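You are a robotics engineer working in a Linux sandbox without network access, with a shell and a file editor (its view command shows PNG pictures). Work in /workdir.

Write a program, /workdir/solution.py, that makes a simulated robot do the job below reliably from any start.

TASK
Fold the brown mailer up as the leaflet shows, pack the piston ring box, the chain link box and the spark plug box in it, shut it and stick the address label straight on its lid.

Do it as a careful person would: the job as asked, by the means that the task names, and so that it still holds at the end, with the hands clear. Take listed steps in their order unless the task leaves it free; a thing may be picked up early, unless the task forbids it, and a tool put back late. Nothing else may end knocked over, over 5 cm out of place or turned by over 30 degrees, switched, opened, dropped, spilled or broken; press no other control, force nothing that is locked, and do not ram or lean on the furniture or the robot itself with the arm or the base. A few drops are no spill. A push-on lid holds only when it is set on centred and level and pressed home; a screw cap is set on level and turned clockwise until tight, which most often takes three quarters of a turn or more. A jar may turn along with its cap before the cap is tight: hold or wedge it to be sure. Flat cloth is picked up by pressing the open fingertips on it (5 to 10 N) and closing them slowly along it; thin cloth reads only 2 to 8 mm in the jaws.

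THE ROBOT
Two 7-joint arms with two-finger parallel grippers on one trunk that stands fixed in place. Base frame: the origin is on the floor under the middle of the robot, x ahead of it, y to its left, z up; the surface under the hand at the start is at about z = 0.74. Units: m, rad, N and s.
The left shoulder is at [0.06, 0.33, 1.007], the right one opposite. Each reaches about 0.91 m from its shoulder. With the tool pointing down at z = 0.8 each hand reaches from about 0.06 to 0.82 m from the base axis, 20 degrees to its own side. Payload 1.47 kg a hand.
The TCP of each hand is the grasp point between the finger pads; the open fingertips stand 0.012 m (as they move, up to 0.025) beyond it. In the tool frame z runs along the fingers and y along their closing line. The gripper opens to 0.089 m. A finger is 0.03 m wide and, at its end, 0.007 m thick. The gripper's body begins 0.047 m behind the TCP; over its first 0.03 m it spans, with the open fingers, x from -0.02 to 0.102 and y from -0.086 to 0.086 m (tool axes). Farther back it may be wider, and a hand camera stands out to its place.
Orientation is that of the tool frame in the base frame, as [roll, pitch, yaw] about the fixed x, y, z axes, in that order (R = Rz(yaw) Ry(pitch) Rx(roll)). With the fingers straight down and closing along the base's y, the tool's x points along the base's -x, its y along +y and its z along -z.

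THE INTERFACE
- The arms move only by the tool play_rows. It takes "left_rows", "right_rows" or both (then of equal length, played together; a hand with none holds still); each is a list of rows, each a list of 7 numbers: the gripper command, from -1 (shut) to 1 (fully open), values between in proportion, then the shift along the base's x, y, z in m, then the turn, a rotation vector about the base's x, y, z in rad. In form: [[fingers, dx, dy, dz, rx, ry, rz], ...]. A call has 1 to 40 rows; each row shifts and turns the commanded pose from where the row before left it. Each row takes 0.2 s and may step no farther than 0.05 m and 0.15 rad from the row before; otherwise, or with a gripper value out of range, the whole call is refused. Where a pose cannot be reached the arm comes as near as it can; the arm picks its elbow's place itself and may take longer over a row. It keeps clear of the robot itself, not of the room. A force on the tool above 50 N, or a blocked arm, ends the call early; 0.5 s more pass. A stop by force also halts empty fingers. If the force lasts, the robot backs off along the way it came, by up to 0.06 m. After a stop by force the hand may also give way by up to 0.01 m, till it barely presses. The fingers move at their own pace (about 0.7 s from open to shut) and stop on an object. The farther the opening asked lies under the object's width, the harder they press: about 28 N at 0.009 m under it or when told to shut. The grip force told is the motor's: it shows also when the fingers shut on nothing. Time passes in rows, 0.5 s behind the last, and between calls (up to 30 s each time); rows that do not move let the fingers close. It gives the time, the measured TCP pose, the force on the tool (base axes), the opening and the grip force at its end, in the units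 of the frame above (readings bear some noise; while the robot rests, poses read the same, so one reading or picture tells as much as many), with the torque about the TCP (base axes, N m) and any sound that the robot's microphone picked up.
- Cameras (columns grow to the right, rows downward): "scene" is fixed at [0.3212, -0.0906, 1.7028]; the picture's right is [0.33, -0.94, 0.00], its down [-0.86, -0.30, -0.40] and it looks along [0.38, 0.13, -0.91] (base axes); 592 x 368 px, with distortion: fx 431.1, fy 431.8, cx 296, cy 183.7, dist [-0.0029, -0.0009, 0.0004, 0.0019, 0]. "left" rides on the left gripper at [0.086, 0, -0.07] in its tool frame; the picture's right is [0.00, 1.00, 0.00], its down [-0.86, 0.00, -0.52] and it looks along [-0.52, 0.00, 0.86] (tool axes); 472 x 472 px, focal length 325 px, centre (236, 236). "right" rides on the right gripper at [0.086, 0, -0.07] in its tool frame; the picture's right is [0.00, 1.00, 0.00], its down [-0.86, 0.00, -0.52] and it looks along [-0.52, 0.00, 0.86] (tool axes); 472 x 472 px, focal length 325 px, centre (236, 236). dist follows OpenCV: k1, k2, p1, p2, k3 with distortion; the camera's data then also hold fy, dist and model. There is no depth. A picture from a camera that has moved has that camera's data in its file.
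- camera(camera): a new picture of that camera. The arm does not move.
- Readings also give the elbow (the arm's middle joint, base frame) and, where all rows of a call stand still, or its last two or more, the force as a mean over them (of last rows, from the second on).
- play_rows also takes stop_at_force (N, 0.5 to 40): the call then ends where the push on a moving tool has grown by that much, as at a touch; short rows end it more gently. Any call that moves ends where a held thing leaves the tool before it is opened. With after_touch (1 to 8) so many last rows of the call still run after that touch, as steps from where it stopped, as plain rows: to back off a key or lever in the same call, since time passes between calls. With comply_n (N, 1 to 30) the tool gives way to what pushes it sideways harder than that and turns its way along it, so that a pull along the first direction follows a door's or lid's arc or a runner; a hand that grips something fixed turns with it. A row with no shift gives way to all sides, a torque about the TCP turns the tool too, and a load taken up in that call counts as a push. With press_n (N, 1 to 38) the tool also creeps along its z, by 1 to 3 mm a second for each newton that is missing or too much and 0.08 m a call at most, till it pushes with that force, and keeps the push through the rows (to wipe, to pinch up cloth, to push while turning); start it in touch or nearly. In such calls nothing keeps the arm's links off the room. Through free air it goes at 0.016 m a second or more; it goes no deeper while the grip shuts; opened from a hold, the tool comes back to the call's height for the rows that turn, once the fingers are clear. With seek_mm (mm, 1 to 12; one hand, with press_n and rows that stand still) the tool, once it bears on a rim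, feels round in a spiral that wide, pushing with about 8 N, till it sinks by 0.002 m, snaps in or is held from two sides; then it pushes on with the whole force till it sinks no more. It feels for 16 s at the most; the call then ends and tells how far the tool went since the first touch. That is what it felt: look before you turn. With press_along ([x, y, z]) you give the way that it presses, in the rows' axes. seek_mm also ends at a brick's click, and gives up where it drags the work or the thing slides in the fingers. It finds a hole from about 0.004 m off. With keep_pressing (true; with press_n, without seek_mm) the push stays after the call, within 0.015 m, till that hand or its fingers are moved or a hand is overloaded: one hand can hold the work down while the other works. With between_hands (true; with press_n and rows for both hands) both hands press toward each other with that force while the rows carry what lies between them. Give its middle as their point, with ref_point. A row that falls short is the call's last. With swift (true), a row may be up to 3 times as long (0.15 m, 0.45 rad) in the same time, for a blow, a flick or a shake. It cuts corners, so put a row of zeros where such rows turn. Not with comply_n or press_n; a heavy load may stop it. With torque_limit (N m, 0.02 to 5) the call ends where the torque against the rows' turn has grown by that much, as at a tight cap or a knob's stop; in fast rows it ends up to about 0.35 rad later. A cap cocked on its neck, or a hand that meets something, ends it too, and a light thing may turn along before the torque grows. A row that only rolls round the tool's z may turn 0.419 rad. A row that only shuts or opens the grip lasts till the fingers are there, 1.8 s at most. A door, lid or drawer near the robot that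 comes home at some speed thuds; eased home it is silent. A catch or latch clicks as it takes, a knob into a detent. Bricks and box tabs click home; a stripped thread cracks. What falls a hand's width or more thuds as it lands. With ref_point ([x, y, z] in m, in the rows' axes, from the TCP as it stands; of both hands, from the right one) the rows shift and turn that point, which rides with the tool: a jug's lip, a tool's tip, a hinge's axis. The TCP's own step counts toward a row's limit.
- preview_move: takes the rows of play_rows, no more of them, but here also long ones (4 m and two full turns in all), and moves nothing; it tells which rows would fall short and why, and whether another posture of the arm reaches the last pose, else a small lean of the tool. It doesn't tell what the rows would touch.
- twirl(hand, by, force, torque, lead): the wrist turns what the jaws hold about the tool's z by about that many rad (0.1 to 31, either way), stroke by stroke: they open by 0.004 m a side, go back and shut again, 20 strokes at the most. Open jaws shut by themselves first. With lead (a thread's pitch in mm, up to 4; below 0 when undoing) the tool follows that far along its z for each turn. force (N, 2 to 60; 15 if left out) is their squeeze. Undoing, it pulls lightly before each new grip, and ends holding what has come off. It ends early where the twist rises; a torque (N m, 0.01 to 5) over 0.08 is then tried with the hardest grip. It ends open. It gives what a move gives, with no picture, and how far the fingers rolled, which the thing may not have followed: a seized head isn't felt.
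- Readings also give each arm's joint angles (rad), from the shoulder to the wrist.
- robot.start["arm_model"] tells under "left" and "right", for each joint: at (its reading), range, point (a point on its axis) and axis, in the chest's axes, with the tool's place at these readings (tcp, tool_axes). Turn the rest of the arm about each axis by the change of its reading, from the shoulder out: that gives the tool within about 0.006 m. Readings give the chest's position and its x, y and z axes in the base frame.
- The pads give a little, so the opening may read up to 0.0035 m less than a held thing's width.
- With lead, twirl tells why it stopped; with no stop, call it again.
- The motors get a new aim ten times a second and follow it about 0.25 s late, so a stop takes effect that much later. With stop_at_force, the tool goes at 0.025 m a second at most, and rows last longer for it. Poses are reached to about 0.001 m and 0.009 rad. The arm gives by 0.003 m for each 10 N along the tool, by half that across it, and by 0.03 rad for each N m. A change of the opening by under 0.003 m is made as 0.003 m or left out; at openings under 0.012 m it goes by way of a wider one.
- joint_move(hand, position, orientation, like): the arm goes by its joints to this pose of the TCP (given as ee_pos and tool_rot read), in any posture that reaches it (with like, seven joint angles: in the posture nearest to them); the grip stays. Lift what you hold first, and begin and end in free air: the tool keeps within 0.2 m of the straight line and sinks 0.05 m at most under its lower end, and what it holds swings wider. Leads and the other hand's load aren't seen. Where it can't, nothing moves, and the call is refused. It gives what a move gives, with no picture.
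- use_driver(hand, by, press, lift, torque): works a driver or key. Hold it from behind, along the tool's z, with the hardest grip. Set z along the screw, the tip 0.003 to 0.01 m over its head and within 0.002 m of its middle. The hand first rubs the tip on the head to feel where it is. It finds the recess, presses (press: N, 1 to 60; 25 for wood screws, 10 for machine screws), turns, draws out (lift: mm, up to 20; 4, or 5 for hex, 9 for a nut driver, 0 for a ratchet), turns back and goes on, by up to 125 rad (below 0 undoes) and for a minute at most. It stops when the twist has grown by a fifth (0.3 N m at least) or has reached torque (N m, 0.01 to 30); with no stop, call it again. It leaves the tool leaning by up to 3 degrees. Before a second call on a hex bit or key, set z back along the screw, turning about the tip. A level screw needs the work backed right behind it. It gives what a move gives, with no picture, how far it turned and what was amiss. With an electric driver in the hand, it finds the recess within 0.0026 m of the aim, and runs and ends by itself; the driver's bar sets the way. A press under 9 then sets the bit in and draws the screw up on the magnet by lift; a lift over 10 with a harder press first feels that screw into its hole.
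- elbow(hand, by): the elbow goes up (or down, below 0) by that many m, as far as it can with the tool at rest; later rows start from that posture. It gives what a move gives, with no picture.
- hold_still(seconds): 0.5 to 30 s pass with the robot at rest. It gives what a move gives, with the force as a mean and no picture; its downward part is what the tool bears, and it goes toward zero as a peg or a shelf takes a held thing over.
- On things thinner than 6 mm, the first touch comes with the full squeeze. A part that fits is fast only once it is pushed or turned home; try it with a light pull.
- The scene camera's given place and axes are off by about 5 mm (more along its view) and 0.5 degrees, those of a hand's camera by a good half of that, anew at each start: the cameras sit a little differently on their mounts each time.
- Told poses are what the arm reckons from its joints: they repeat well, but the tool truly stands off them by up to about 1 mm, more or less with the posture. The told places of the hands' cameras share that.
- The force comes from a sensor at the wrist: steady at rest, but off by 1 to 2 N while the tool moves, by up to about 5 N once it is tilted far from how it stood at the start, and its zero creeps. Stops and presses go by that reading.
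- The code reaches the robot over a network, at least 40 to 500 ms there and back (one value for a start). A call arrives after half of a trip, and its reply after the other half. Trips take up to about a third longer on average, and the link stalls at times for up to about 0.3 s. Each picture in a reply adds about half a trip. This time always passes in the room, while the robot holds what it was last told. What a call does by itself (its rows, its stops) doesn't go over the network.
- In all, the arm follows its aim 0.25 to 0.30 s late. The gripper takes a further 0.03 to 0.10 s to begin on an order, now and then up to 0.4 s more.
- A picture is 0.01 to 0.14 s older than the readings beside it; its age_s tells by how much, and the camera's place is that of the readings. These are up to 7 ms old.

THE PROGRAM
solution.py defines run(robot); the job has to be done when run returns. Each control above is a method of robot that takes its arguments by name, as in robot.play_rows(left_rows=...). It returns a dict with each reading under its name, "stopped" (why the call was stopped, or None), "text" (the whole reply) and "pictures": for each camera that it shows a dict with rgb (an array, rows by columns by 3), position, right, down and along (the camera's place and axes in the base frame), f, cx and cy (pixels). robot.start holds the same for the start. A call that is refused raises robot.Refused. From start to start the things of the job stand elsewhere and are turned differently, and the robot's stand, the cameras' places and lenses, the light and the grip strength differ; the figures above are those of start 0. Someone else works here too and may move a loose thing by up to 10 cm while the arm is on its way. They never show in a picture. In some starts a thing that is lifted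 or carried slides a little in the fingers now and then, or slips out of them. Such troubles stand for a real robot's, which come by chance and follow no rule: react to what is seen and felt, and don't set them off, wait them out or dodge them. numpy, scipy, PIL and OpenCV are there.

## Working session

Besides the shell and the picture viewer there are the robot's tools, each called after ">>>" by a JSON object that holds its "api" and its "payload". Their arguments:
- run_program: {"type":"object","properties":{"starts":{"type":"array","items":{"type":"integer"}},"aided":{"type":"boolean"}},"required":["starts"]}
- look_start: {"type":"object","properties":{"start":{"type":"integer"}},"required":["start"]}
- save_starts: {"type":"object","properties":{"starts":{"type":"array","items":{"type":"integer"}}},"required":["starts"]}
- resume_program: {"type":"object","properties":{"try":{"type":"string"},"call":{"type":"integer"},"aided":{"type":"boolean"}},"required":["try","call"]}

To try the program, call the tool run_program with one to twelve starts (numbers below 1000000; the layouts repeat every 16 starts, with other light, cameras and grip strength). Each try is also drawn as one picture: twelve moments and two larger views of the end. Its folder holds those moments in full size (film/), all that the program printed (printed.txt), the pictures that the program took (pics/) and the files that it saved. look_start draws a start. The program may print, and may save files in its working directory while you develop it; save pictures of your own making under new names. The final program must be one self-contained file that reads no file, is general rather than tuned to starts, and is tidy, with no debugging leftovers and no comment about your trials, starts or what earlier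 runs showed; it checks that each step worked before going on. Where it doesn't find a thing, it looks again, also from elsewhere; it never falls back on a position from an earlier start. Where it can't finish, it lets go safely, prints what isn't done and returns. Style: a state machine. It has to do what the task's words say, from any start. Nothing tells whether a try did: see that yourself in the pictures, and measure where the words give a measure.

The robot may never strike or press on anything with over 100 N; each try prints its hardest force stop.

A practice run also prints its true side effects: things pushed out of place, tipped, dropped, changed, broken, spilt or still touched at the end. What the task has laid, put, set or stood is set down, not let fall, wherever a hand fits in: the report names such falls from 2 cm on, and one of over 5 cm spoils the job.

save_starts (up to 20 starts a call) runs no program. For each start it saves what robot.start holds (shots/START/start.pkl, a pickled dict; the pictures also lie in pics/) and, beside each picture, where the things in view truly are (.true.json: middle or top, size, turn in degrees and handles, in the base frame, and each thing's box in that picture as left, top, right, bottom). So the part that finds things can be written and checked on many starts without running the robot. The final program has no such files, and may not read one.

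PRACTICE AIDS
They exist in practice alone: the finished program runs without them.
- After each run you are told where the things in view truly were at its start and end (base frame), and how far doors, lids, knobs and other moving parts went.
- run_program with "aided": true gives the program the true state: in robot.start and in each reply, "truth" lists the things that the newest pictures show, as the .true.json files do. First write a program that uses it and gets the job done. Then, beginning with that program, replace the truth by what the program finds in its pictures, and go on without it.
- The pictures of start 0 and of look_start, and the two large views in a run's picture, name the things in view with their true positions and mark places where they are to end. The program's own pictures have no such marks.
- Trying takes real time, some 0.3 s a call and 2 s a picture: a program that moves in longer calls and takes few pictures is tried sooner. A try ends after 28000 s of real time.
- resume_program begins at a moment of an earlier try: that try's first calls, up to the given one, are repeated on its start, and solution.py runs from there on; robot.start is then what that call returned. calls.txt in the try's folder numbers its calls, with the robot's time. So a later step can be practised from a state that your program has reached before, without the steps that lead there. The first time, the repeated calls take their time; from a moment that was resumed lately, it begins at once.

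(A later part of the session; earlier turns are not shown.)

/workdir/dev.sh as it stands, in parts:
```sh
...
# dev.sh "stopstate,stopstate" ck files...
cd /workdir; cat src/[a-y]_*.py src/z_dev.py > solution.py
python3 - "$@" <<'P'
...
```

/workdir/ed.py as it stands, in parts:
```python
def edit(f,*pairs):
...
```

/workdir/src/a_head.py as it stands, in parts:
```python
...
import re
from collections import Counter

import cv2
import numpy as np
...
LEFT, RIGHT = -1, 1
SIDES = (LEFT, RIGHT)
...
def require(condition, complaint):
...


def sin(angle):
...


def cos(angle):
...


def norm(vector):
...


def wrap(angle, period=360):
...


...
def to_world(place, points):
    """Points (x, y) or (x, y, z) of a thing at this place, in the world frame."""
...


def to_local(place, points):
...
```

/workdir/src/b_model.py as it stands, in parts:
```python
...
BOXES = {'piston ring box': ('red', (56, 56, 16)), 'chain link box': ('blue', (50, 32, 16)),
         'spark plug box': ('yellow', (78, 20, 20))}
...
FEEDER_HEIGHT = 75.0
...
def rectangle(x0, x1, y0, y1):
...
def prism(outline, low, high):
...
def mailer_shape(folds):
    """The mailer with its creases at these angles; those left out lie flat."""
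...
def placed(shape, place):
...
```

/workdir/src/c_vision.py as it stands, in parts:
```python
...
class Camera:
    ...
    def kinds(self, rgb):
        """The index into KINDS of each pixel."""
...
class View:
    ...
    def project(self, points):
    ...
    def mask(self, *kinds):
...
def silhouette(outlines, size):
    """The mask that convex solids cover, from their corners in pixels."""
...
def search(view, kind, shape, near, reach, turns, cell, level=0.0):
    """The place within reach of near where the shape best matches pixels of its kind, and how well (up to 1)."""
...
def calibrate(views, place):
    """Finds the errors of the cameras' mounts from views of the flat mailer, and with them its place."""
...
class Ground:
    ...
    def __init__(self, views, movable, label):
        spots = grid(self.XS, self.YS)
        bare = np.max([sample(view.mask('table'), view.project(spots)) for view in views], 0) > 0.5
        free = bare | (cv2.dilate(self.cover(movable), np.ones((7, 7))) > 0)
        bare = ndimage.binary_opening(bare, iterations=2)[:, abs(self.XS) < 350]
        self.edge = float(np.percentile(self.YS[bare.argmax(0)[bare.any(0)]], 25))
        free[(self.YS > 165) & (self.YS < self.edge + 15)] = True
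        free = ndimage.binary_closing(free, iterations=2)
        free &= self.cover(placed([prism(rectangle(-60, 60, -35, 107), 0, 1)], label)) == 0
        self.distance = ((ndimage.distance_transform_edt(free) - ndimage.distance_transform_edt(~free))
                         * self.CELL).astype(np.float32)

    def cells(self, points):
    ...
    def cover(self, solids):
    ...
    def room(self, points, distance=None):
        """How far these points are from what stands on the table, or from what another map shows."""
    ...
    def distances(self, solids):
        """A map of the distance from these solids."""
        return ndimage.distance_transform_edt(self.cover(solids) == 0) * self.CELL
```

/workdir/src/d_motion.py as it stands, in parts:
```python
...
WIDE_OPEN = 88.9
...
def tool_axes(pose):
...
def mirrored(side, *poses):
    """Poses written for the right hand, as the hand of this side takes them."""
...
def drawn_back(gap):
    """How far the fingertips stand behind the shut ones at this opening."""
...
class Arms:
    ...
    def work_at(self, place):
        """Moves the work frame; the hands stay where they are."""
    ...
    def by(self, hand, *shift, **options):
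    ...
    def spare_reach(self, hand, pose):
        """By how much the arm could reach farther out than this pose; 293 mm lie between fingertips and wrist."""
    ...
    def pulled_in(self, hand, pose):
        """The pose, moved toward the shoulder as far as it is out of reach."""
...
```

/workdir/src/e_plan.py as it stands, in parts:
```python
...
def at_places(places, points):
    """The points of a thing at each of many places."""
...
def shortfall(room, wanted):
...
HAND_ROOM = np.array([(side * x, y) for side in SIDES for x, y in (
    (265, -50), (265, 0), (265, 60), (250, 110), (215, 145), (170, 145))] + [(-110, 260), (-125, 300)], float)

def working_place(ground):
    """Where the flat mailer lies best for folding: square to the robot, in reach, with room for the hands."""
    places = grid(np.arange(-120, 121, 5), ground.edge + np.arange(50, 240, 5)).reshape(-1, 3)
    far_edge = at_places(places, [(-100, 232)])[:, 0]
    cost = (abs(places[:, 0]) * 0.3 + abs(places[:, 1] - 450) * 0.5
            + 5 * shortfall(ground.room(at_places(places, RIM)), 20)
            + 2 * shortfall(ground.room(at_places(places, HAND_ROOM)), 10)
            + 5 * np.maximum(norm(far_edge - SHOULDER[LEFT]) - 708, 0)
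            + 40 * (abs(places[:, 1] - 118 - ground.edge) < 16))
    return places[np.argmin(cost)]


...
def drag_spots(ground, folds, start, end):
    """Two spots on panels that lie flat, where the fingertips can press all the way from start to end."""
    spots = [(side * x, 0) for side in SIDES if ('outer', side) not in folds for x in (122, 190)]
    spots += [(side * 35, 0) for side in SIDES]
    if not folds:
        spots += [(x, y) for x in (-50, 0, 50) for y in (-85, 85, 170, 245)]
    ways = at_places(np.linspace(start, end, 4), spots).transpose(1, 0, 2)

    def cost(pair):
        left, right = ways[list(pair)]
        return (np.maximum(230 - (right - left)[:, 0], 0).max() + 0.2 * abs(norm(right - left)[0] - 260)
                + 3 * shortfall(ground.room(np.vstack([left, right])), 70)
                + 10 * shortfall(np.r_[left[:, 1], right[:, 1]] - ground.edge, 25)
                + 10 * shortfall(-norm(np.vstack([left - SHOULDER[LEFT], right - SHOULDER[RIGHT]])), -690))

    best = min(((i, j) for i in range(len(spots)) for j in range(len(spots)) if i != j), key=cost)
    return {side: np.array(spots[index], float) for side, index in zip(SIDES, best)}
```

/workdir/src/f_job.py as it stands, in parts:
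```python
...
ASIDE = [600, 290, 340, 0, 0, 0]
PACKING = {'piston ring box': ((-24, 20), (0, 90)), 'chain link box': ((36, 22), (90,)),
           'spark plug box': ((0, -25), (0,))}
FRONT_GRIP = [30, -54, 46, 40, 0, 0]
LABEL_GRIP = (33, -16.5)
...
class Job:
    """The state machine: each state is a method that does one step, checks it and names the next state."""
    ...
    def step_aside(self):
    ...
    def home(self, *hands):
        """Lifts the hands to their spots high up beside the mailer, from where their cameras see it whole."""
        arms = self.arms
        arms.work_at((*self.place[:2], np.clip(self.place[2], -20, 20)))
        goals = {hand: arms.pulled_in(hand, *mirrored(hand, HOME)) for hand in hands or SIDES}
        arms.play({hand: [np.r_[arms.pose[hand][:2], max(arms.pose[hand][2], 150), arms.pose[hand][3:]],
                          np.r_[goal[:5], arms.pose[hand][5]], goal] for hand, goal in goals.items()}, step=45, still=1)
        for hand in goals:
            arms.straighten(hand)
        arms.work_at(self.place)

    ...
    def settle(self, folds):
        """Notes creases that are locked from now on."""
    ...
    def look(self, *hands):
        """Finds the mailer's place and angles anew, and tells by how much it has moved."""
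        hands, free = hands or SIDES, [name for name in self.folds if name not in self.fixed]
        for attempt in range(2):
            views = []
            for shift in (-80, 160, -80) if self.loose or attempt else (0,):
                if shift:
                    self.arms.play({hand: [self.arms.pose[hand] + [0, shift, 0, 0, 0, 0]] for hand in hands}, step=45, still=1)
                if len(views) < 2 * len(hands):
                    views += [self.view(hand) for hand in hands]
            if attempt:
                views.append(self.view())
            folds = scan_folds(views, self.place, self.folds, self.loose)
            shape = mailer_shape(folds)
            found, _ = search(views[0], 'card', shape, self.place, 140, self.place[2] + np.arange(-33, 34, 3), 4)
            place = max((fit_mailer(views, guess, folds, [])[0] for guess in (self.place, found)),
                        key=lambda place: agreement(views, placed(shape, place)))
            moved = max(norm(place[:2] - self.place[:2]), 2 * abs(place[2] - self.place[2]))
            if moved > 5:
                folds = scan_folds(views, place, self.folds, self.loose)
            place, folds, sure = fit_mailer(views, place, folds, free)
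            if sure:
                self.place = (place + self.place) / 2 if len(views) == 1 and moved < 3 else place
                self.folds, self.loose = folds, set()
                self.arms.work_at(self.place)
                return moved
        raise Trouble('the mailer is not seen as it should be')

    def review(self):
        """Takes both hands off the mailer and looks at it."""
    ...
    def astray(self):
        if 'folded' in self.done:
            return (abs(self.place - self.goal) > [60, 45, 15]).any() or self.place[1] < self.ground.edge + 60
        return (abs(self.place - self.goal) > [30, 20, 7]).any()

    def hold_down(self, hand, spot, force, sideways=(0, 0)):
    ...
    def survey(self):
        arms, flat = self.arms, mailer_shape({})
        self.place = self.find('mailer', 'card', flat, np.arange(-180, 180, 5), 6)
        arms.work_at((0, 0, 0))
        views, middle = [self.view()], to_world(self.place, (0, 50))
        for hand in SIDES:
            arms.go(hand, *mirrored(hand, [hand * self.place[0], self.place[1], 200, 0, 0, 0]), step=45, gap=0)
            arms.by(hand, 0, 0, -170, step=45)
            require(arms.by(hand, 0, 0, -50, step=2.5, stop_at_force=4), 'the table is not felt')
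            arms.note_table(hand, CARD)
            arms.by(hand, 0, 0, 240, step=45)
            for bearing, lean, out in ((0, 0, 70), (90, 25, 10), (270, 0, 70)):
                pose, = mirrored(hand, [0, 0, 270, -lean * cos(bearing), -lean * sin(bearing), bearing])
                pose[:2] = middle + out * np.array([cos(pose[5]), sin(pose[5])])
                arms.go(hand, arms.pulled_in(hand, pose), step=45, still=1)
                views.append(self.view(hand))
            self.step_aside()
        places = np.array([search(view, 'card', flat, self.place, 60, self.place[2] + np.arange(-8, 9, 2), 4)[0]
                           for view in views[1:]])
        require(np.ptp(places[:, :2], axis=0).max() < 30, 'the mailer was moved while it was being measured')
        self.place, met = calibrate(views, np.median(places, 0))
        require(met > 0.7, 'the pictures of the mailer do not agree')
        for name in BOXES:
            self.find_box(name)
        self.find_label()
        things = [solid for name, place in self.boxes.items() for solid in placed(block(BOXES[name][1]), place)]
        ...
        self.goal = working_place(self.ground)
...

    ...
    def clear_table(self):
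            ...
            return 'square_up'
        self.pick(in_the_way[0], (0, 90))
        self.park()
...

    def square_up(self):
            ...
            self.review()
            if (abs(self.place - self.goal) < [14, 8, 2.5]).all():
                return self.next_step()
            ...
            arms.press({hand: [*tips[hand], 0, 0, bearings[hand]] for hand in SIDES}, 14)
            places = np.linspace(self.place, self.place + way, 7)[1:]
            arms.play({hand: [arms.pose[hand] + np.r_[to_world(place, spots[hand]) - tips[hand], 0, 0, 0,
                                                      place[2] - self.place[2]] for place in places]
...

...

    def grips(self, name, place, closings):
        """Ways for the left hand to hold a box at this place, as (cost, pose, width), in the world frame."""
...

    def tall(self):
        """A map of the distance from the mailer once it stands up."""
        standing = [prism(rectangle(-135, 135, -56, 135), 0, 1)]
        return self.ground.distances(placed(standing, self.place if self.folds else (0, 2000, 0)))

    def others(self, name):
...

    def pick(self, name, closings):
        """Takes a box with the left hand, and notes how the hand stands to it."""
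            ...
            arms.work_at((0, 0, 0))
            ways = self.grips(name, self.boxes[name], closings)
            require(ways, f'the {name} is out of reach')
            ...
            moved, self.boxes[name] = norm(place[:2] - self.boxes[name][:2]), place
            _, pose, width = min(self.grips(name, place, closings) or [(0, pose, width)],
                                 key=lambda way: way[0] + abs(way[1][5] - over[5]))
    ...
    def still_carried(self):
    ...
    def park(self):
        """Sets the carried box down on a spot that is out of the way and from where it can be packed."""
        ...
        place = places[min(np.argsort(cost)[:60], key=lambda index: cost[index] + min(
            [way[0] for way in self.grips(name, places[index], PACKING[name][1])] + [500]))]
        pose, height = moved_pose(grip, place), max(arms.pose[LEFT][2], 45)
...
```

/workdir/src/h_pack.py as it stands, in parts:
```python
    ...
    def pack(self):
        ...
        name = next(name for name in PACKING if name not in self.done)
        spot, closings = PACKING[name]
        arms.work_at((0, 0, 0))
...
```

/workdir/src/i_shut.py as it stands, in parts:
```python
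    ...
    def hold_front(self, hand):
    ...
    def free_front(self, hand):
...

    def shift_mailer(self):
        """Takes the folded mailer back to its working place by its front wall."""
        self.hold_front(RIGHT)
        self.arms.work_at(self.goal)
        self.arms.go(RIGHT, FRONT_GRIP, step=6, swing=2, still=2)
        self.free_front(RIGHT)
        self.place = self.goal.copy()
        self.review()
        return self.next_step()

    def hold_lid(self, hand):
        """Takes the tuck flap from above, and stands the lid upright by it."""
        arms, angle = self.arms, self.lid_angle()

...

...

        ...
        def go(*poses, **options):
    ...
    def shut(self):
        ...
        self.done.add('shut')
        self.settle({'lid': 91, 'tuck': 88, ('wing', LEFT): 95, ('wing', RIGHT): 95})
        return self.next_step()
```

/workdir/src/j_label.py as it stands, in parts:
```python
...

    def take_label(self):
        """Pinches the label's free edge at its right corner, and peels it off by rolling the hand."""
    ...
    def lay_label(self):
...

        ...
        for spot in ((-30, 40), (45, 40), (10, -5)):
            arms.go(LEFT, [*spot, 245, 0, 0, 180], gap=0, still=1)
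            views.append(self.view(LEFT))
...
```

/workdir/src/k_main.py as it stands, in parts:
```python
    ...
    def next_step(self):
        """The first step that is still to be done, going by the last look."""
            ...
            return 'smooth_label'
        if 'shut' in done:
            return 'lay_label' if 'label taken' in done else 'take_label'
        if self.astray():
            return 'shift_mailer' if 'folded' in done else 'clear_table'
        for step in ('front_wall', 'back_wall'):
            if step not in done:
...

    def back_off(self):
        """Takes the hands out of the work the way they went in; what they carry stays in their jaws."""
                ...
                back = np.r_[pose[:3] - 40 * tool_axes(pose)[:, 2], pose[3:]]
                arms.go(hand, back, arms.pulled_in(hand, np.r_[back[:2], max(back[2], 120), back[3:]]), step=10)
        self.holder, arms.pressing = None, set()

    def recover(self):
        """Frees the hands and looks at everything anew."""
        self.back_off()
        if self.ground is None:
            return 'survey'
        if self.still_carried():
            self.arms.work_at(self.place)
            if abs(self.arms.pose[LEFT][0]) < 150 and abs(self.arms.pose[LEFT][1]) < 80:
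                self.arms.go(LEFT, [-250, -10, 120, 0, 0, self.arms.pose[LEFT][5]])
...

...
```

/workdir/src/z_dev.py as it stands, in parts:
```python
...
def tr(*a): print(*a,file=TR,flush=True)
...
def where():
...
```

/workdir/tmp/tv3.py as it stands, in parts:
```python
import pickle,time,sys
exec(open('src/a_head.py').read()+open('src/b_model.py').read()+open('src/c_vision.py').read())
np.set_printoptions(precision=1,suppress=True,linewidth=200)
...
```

```bash
cd /workdir; grep -A22 "STATE pack 430" runs/090_start6/trace.txt | sed -E 's/ R\[[^]]*\]//; s/ t[0-9]+//' | cut -c1-110; grep "^goal" runs/090_start6/trace.txt
```

```text
STATE pack 430 -1
431 pack:1386/pick:1100 L[-246 652 94|0 0 -0|g52.5] M 1 523 0 0  
  SEE chain link box -246.4 650.5 -94.4 err 0.6 0.5 -0.4
433 pack:1386/pick:1113 L[-246 650 40|0 0 -0|g52.5] M 1 523 0 0  
434 pack:1386/pick:1114 L[-247 650 8|-0 -0 -0|g52.5] M 1 523 0 0  
435 pick:1115/grip:586 L[-247 650 7|0 -0 0|g25.3] M 1 523 0 0  
436 pick:1120/grip:586 L[-247 650 7|0 -0 0|g52.5] M 1 523 0 0  
437 pack:1386/pick:1121 L[-246 653 95|0 0 -1|g52.5] M 1 523 0 0  
438 pack:1386/pick:1100 L[-247 651 95|0 0 -0|g52.5] M 1 523 0 0  
  SEE chain link box -168.8 602.5 -99.5 err -0.8 0.5 0.5
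440 pack:1386/pick:1100 L[-169 602 94|0 0 -1|g52.5] M 1 523 0 0  
  SEE chain link box -167.5 602.4 -99.4 err 0.5 0.4 0.6
442 pack:1386/pick:1113 L[-167 602 40|0 -0 -0|g52.5] M -1 525 -3 2  
443 pack:1386/pick:1114 L[-168 602 8|0 0 -0|g52.5] M -4 530 -7 0  
444 pick:1115/grip:586 L[-168 602 8|0 0 -0|g32.0/27] M -3 531 -7 0  
445 pack:1386/pick:1116 L[-168 602 40|0 0 -1|g32.0/27] M -3 531 -7 0  
446 pack:1394 L[-168 80 94|0 -0 -0|g32.0/27] M -4 8 -7 0  
447 pack:1396 L[-251 -10 95|0 0 -1|g32.0/27] M -4 8 -7 0  
448 pack:1398/home:908 L[-251 -10 95|0 0 -1|g32.0/27] M -4 8 -7 0  
  LOOK (1,) err -0.5 0.7 -1.0 LI=-32/-35 TU=1/1 cpu0.7
450 pack:1402 L[35 22 86|0 0 -0|g32.0/27] M 1 -1 1 0  
451 pack:1404/set_down:1133 L[36 21 15|0 -0 -1|g32.0/28] M 1 -1 1 0  
452 pack:1404/set_down:1133 L[36 22 11|0 0 0|g32.0/28] M 1 -1 1 0 stopped in row 4 (left hand): the force on t
goal [  0. 495.   0.] edge 445.0 -0.3 -0.7 -228 782 -40 -246 653 -90 -240 551 60
goal [  0. 495.   0.] edge 445.0 -0.3 -0.7 -228 782 -40 -246 653 -90 -260 545 45
goal [  0. 495.   0.] edge 445.0 -0.3 -0.7 -228 782 -40 -246 653 -90 -260 545 45
```

```bash
cd /workdir; python3 - <<'P'
from ed import edit
edit('e_plan.py',
"""    (265, -50), (265, 0), (265, 60), (250, 110), (215, 145), (170, 145))] + [(-110, 260), (-125, 300)], float)""",
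"""    (265, -50), (265, 0), (280, 45), (280, 90), (280, 135), (225, 145), (170, 145))] + [(-110, 260), (-125, 300)])""",
"+ 2 * shortfall(ground.room(at_places(places, HAND_ROOM)), 10)","+ 2 * shortfall(ground.room(at_places(places, HAND_ROOM)), 20)",
"""    spots = [(side * x, 0) for side in SIDES if ('outer', side) not in folds for x in (122, 190)]
    spots += [(side * 35, 0) for side in SIDES]
    if not folds:
        spots += [(x, y) for x in (-50, 0, 50) for y in (-85, 85, 170, 245)]
""","""    spots = [(side * x, 0) for side in SIDES for x in (35, 122, 190)]
    spots += [(x, y) for x in (-50, 0, 50) for y in (-85, 85, 170, 245) if y > 0 or 'front' not in folds]
""")
edit('f_job.py',
("PACKING = {","FRONT_GRIP"),
"""PACKING = {'piston ring box': ((-24, 20), 56), 'chain link box': ((36, 22), 32), 'spark plug box': ((0, -25), 78)}
""",
"""        views, middle = [self.view()], to_world(self.place, (0, 50))""","""        views, middle = [], to_world(self.place, (0, 50))""",
("        places = np.array([search(view, 'card', flat","        require(met > 0.7"),
"""        views.append(self.view())
        places = np.array([search(view, 'card', flat, self.place, 60, self.place[2] + np.arange(-8, 9, 2), 4)[0]
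                           for view in views])
        require(abs(places - self.place)[:, :2].max() < 30, 'the mailer was moved while it was being measured')
        self.place, met = calibrate(views, np.median(places, 0))
""",
"""        return (abs(self.place - self.goal) > [30, 20, 7]).any()
""","""        return (abs(self.place - self.goal) > [22, 20, 6]).any()

    def undisturbed(self):
        \"\"\"Whether the hands' cameras, from where they are, show card and table where they should be.\"\"\"
        solids, views = placed(mailer_shape(self.folds), self.place), [self.view(hand) for hand in SIDES]
        return all(np.where(silhouette([view.project(solid) for solid in solids], view.kinds.shape),
                            view.mask('table'), view.mask('card')).mean() < 0.06 for view in views)
""",
"self.pick(in_the_way[0], (0, 90))","self.pick(in_the_way[0], 0)",
"""            places = np.linspace(self.place, self.place + way, 7)[1:]
""","""            require(self.undisturbed(), 'the mailer was moved')
            places = np.linspace(self.place, self.place + way, 7)[1:]
""",
"(abs(self.place - self.goal) < [14, 8, 2.5])","(abs(self.place - self.goal) < [10, 8, 2.5])",
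("    def grips(","    def tall("),
'''    def grips(self, name, place, detour):
        """Ways for the left hand to hold a box at this place, as (cost, pose, width), in the world frame.

        detour is the cost of a grip from which the box cannot go straight into the mailer.
        """
        size, others, tall, ways = BOXES[name][1], self.others(name), self.tall(), []
        heading = self.arms.heading(LEFT, place)
        for quarter, lean in product(range(4), (0, 8, -8, 16, -16, 24, -24)):
            width, bearing = size[1 - quarter % 2], heading + wrap(place[2] + 90 * quarter - heading)
            pose = np.r_[place[:2], 40, lean * cos(bearing), lean * sin(bearing), bearing]
            if self.arms.spare_reach(LEFT, pose) < 0:
                continue
            pose[2] = size[2] - 8 + 8 * sin(abs(lean))
            pose[:3] += drawn_back(width) * tool_axes(pose)[:, 2]
            spread = min(width + 20, WIDE_OPEN) / 2
            fingers = to_world((*place[:2], bearing), list(product((-15, 0, 15), (-spread - 10, -spread, spread, spread + 10))))
            body = to_world((*place[:2], bearing), np.add([(0, -80), (0, 80), (-50, 0), (70, 0), (105, 0)], (90 * sin(lean), 0)))
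            cost = (5 * shortfall(np.minimum(self.ground.room(fingers), self.ground.room(fingers, others)), 6)
                    + 0.5 * shortfall(self.ground.room(body), 20) + shortfall(self.ground.room(body, tall), 15)
                    + 3 * max(abs(bearing - heading) - 160, 0) + abs(lean) + 0.1 * width
                    + detour * (lean != 0 or width != PACKING[name][1]))
            ways.append((cost, pose, width))
        return sorted(ways, key=lambda way: way[0])

''',
"""        \"\"\"A map of the distance from the mailer once it stands up.\"\"\"
        standing = [prism(rectangle(-135, 135, -56, 135), 0, 1)]
        return self.ground.distances(placed(standing, self.place if self.folds else (0, 2000, 0)))
""","""        \"\"\"A map of the distance from the mailer once it stands up; inside its outline the distance is below 0.\"\"\"
        standing = [prism(rectangle(-93, 93, -56, 56), 0, 1), prism(rectangle(-135, 135, 56, 150), 0, 1)]
        return self.ground.distances(placed(standing, self.place if self.folds else (0, 2000, 0)))
""",
"def pick(self, name, closings):","def pick(self, name, detour):",
"ways = self.grips(name, self.boxes[name], closings)","ways = self.grips(name, self.boxes[name], detour)",
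"min(self.grips(name, place, closings) or","min(self.grips(name, place, detour) or",
"self.grips(name, places[index], PACKING[name][1])","self.grips(name, places[index], 400)",
"""; inside its outline the distance is below 0.""",".")
edit('c_vision.py',
"""        self.distance = ((ndimage.distance_transform_edt(free) - ndimage.distance_transform_edt(~free))
                         * self.CELL).astype(np.float32)
""","""        self.distance = self.signed_distance(free)

    def signed_distance(self, free):
        return (ndimage.distance_transform_edt(free) - ndimage.distance_transform_edt(~free)) * self.CELL
""",
"""        \"\"\"A map of the distance from these solids.\"\"\"
        return ndimage.distance_transform_edt(self.cover(solids) == 0) * self.CELL""",
"""        \"\"\"A map of the distance from these solids; it is below 0 inside them.\"\"\"
        free = self.cover(solids) == 0
        return np.full(free.shape, 1000.0) if free.all() else self.signed_distance(free)""")
edit('a_head.py',"from collections import Counter\n","from collections import Counter\nfrom itertools import product\n")
edit('h_pack.py',
("        spot, closings = PACKING[name]","        arms.work_at(self.place)"),
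"""        spot, width = PACKING[name]
        self.pick(name, 80 if ('parked', name) in self.done else 30)
        _, held, grip = self.carried
        if held != width or norm(grip[3:5]) > 1:
            self.done.add(('parked', name))
            self.park()
            return 'pack'
""")
edit('i_shut.py',
("    def shift_mailer","    def hold_lid"),
'''    def shift_mailer(self):
        """Takes the mailer back to its working place by its front wall."""
        hand = LEFT if ('outer', RIGHT) in self.folds and ('lock_side', RIGHT) not in self.done else RIGHT
        self.hold_front(hand)
        self.arms.work_at(self.goal)
        self.arms.go(hand, *mirrored(hand, FRONT_GRIP), step=6, swing=2, still=2)
        self.free_front(hand)
        self.place = self.goal.copy()
        self.review()
        return self.next_step()

''',
"""        self.settle({'lid': 91, 'tuck': 88, ('wing', LEFT): 95, ('wing', RIGHT): 95})
""","""        self.settle({'lid': 91, 'tuck': 88, ('wing', LEFT): 95, ('wing', RIGHT): 95})
        self.goal[1] = max(self.goal[1], 520)
""")
edit('j_label.py',
"""    def take_label(self):""","""    def push_parcel(self):
        \"\"\"Pushes the shut mailer, with both open fingertips against one wall, toward where the label can be laid on.\"\"\"
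        arms, way = self.arms, to_local(self.place, self.goal[:2])
        axis = int(abs(way[1]) > abs(way[0]) / 2)
        push = np.eye(2)[axis] * np.sign(way[axis])
        hand = LEFT if push[0] > 0 else RIGHT

        def fence(off, z):
            return [*-push * ((92.5, 55.5)[axis] + 15 + off), z, 0, 0, 90 - 90 * hand - 90 * push[1]]

        arms.go(hand, arms.pulled_in(hand, fence(8, 150)), fence(8, 80), gap=(70, WIDE_OPEN)[axis])
        require(not arms.go(hand, fence(8, 10), step=5, stop_at_force=6), 'there is no room beside the mailer')
        arms.go(hand, fence(0, 10), step=4)
        self.place = np.r_[to_world(self.place, push * abs(way)), self.place[2] - np.clip(self.place[2], -12, 12)]
        arms.work_at(self.place)
        arms.go(hand, fence(0, 10), step=6, swing=2, still=1)
        arms.go(hand, fence(10, 10), fence(10, 80), step=15)
        self.review()
        return self.next_step()

    def take_label(self):""",
"""        arms.go(LEFT, [*spot, 245, 0, 0, 180], gap=0, still=1)""","""        arms.go(LEFT, arms.pulled_in(LEFT, [*spot, 245, 0, 0, 180]), gap=0, still=1)""")
edit('k_main.py',
"""        if 'shut' in done:
            return 'lay_label' if 'label taken' in done else 'take_label'
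        if self.astray():
            return 'shift_mailer' if 'folded' in done else 'clear_table'
""","""        if 'label taken' in done:
            return 'lay_label'
        if 'shut' in done:
            return 'push_parcel' if (abs(self.place - self.goal) > [50, 25, 12]).any() else 'take_label'
        if self.astray():
            return 'shift_mailer' if 'front_wall' in done else 'clear_table'
""",
"""                arms.go(hand, back, arms.pulled_in(hand, np.r_[back[:2], max(back[2], 120), back[3:]]), step=10)
""","""                with suppress(Trouble):
                    arms.go(hand, back, step=10)
                pose = arms.pose[hand]
                arms.go(hand, arms.pulled_in(hand, np.r_[pose[:2], max(pose[2], 120), pose[3:]]), step=10)
""",
"""        try:
            self.back_off()
            self.step_aside()
        except Trouble as trouble:
            print(f'The hands could not be taken away: {trouble}.')
""","""        \"\"\"Puts down what the hands hold, takes them away and tells what is left undone.\"\"\"
        for step in (self.back_off, self.unload, self.step_aside):
            try:
                step()
            except Trouble as trouble:
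                print(f'{step.__name__}: {trouble}')
""",
"""    def recover(self):""","""    def unload(self):
        arms = self.arms
        if self.still_carried():
            self.park()
        if 'label taken' in self.done and 'label laid' not in self.done:
            arms.work_at(self.label)
            arms.go(RIGHT, *[[*LABEL_GRIP, FEEDER_HEIGHT + above, 0, -66, 0] for above in (90, 6)], step=15)
            arms.grip(RIGHT, 10)
            arms.by(RIGHT, 0, -40, 0, step=5)

    def recover(self):""")
edit('a_head.py',"from itertools","from contextlib import suppress\nfrom itertools")
edit('z_dev.py',"KEYS=(","""_und=Job.undisturbed
def und2(s):
    r=_und(s); tr('  UNDIST',r); return r
Job.undisturbed=und2
KEYS=(""")
P
MAXTR=4 ./dev.sh none
```

```text
(no output)
```

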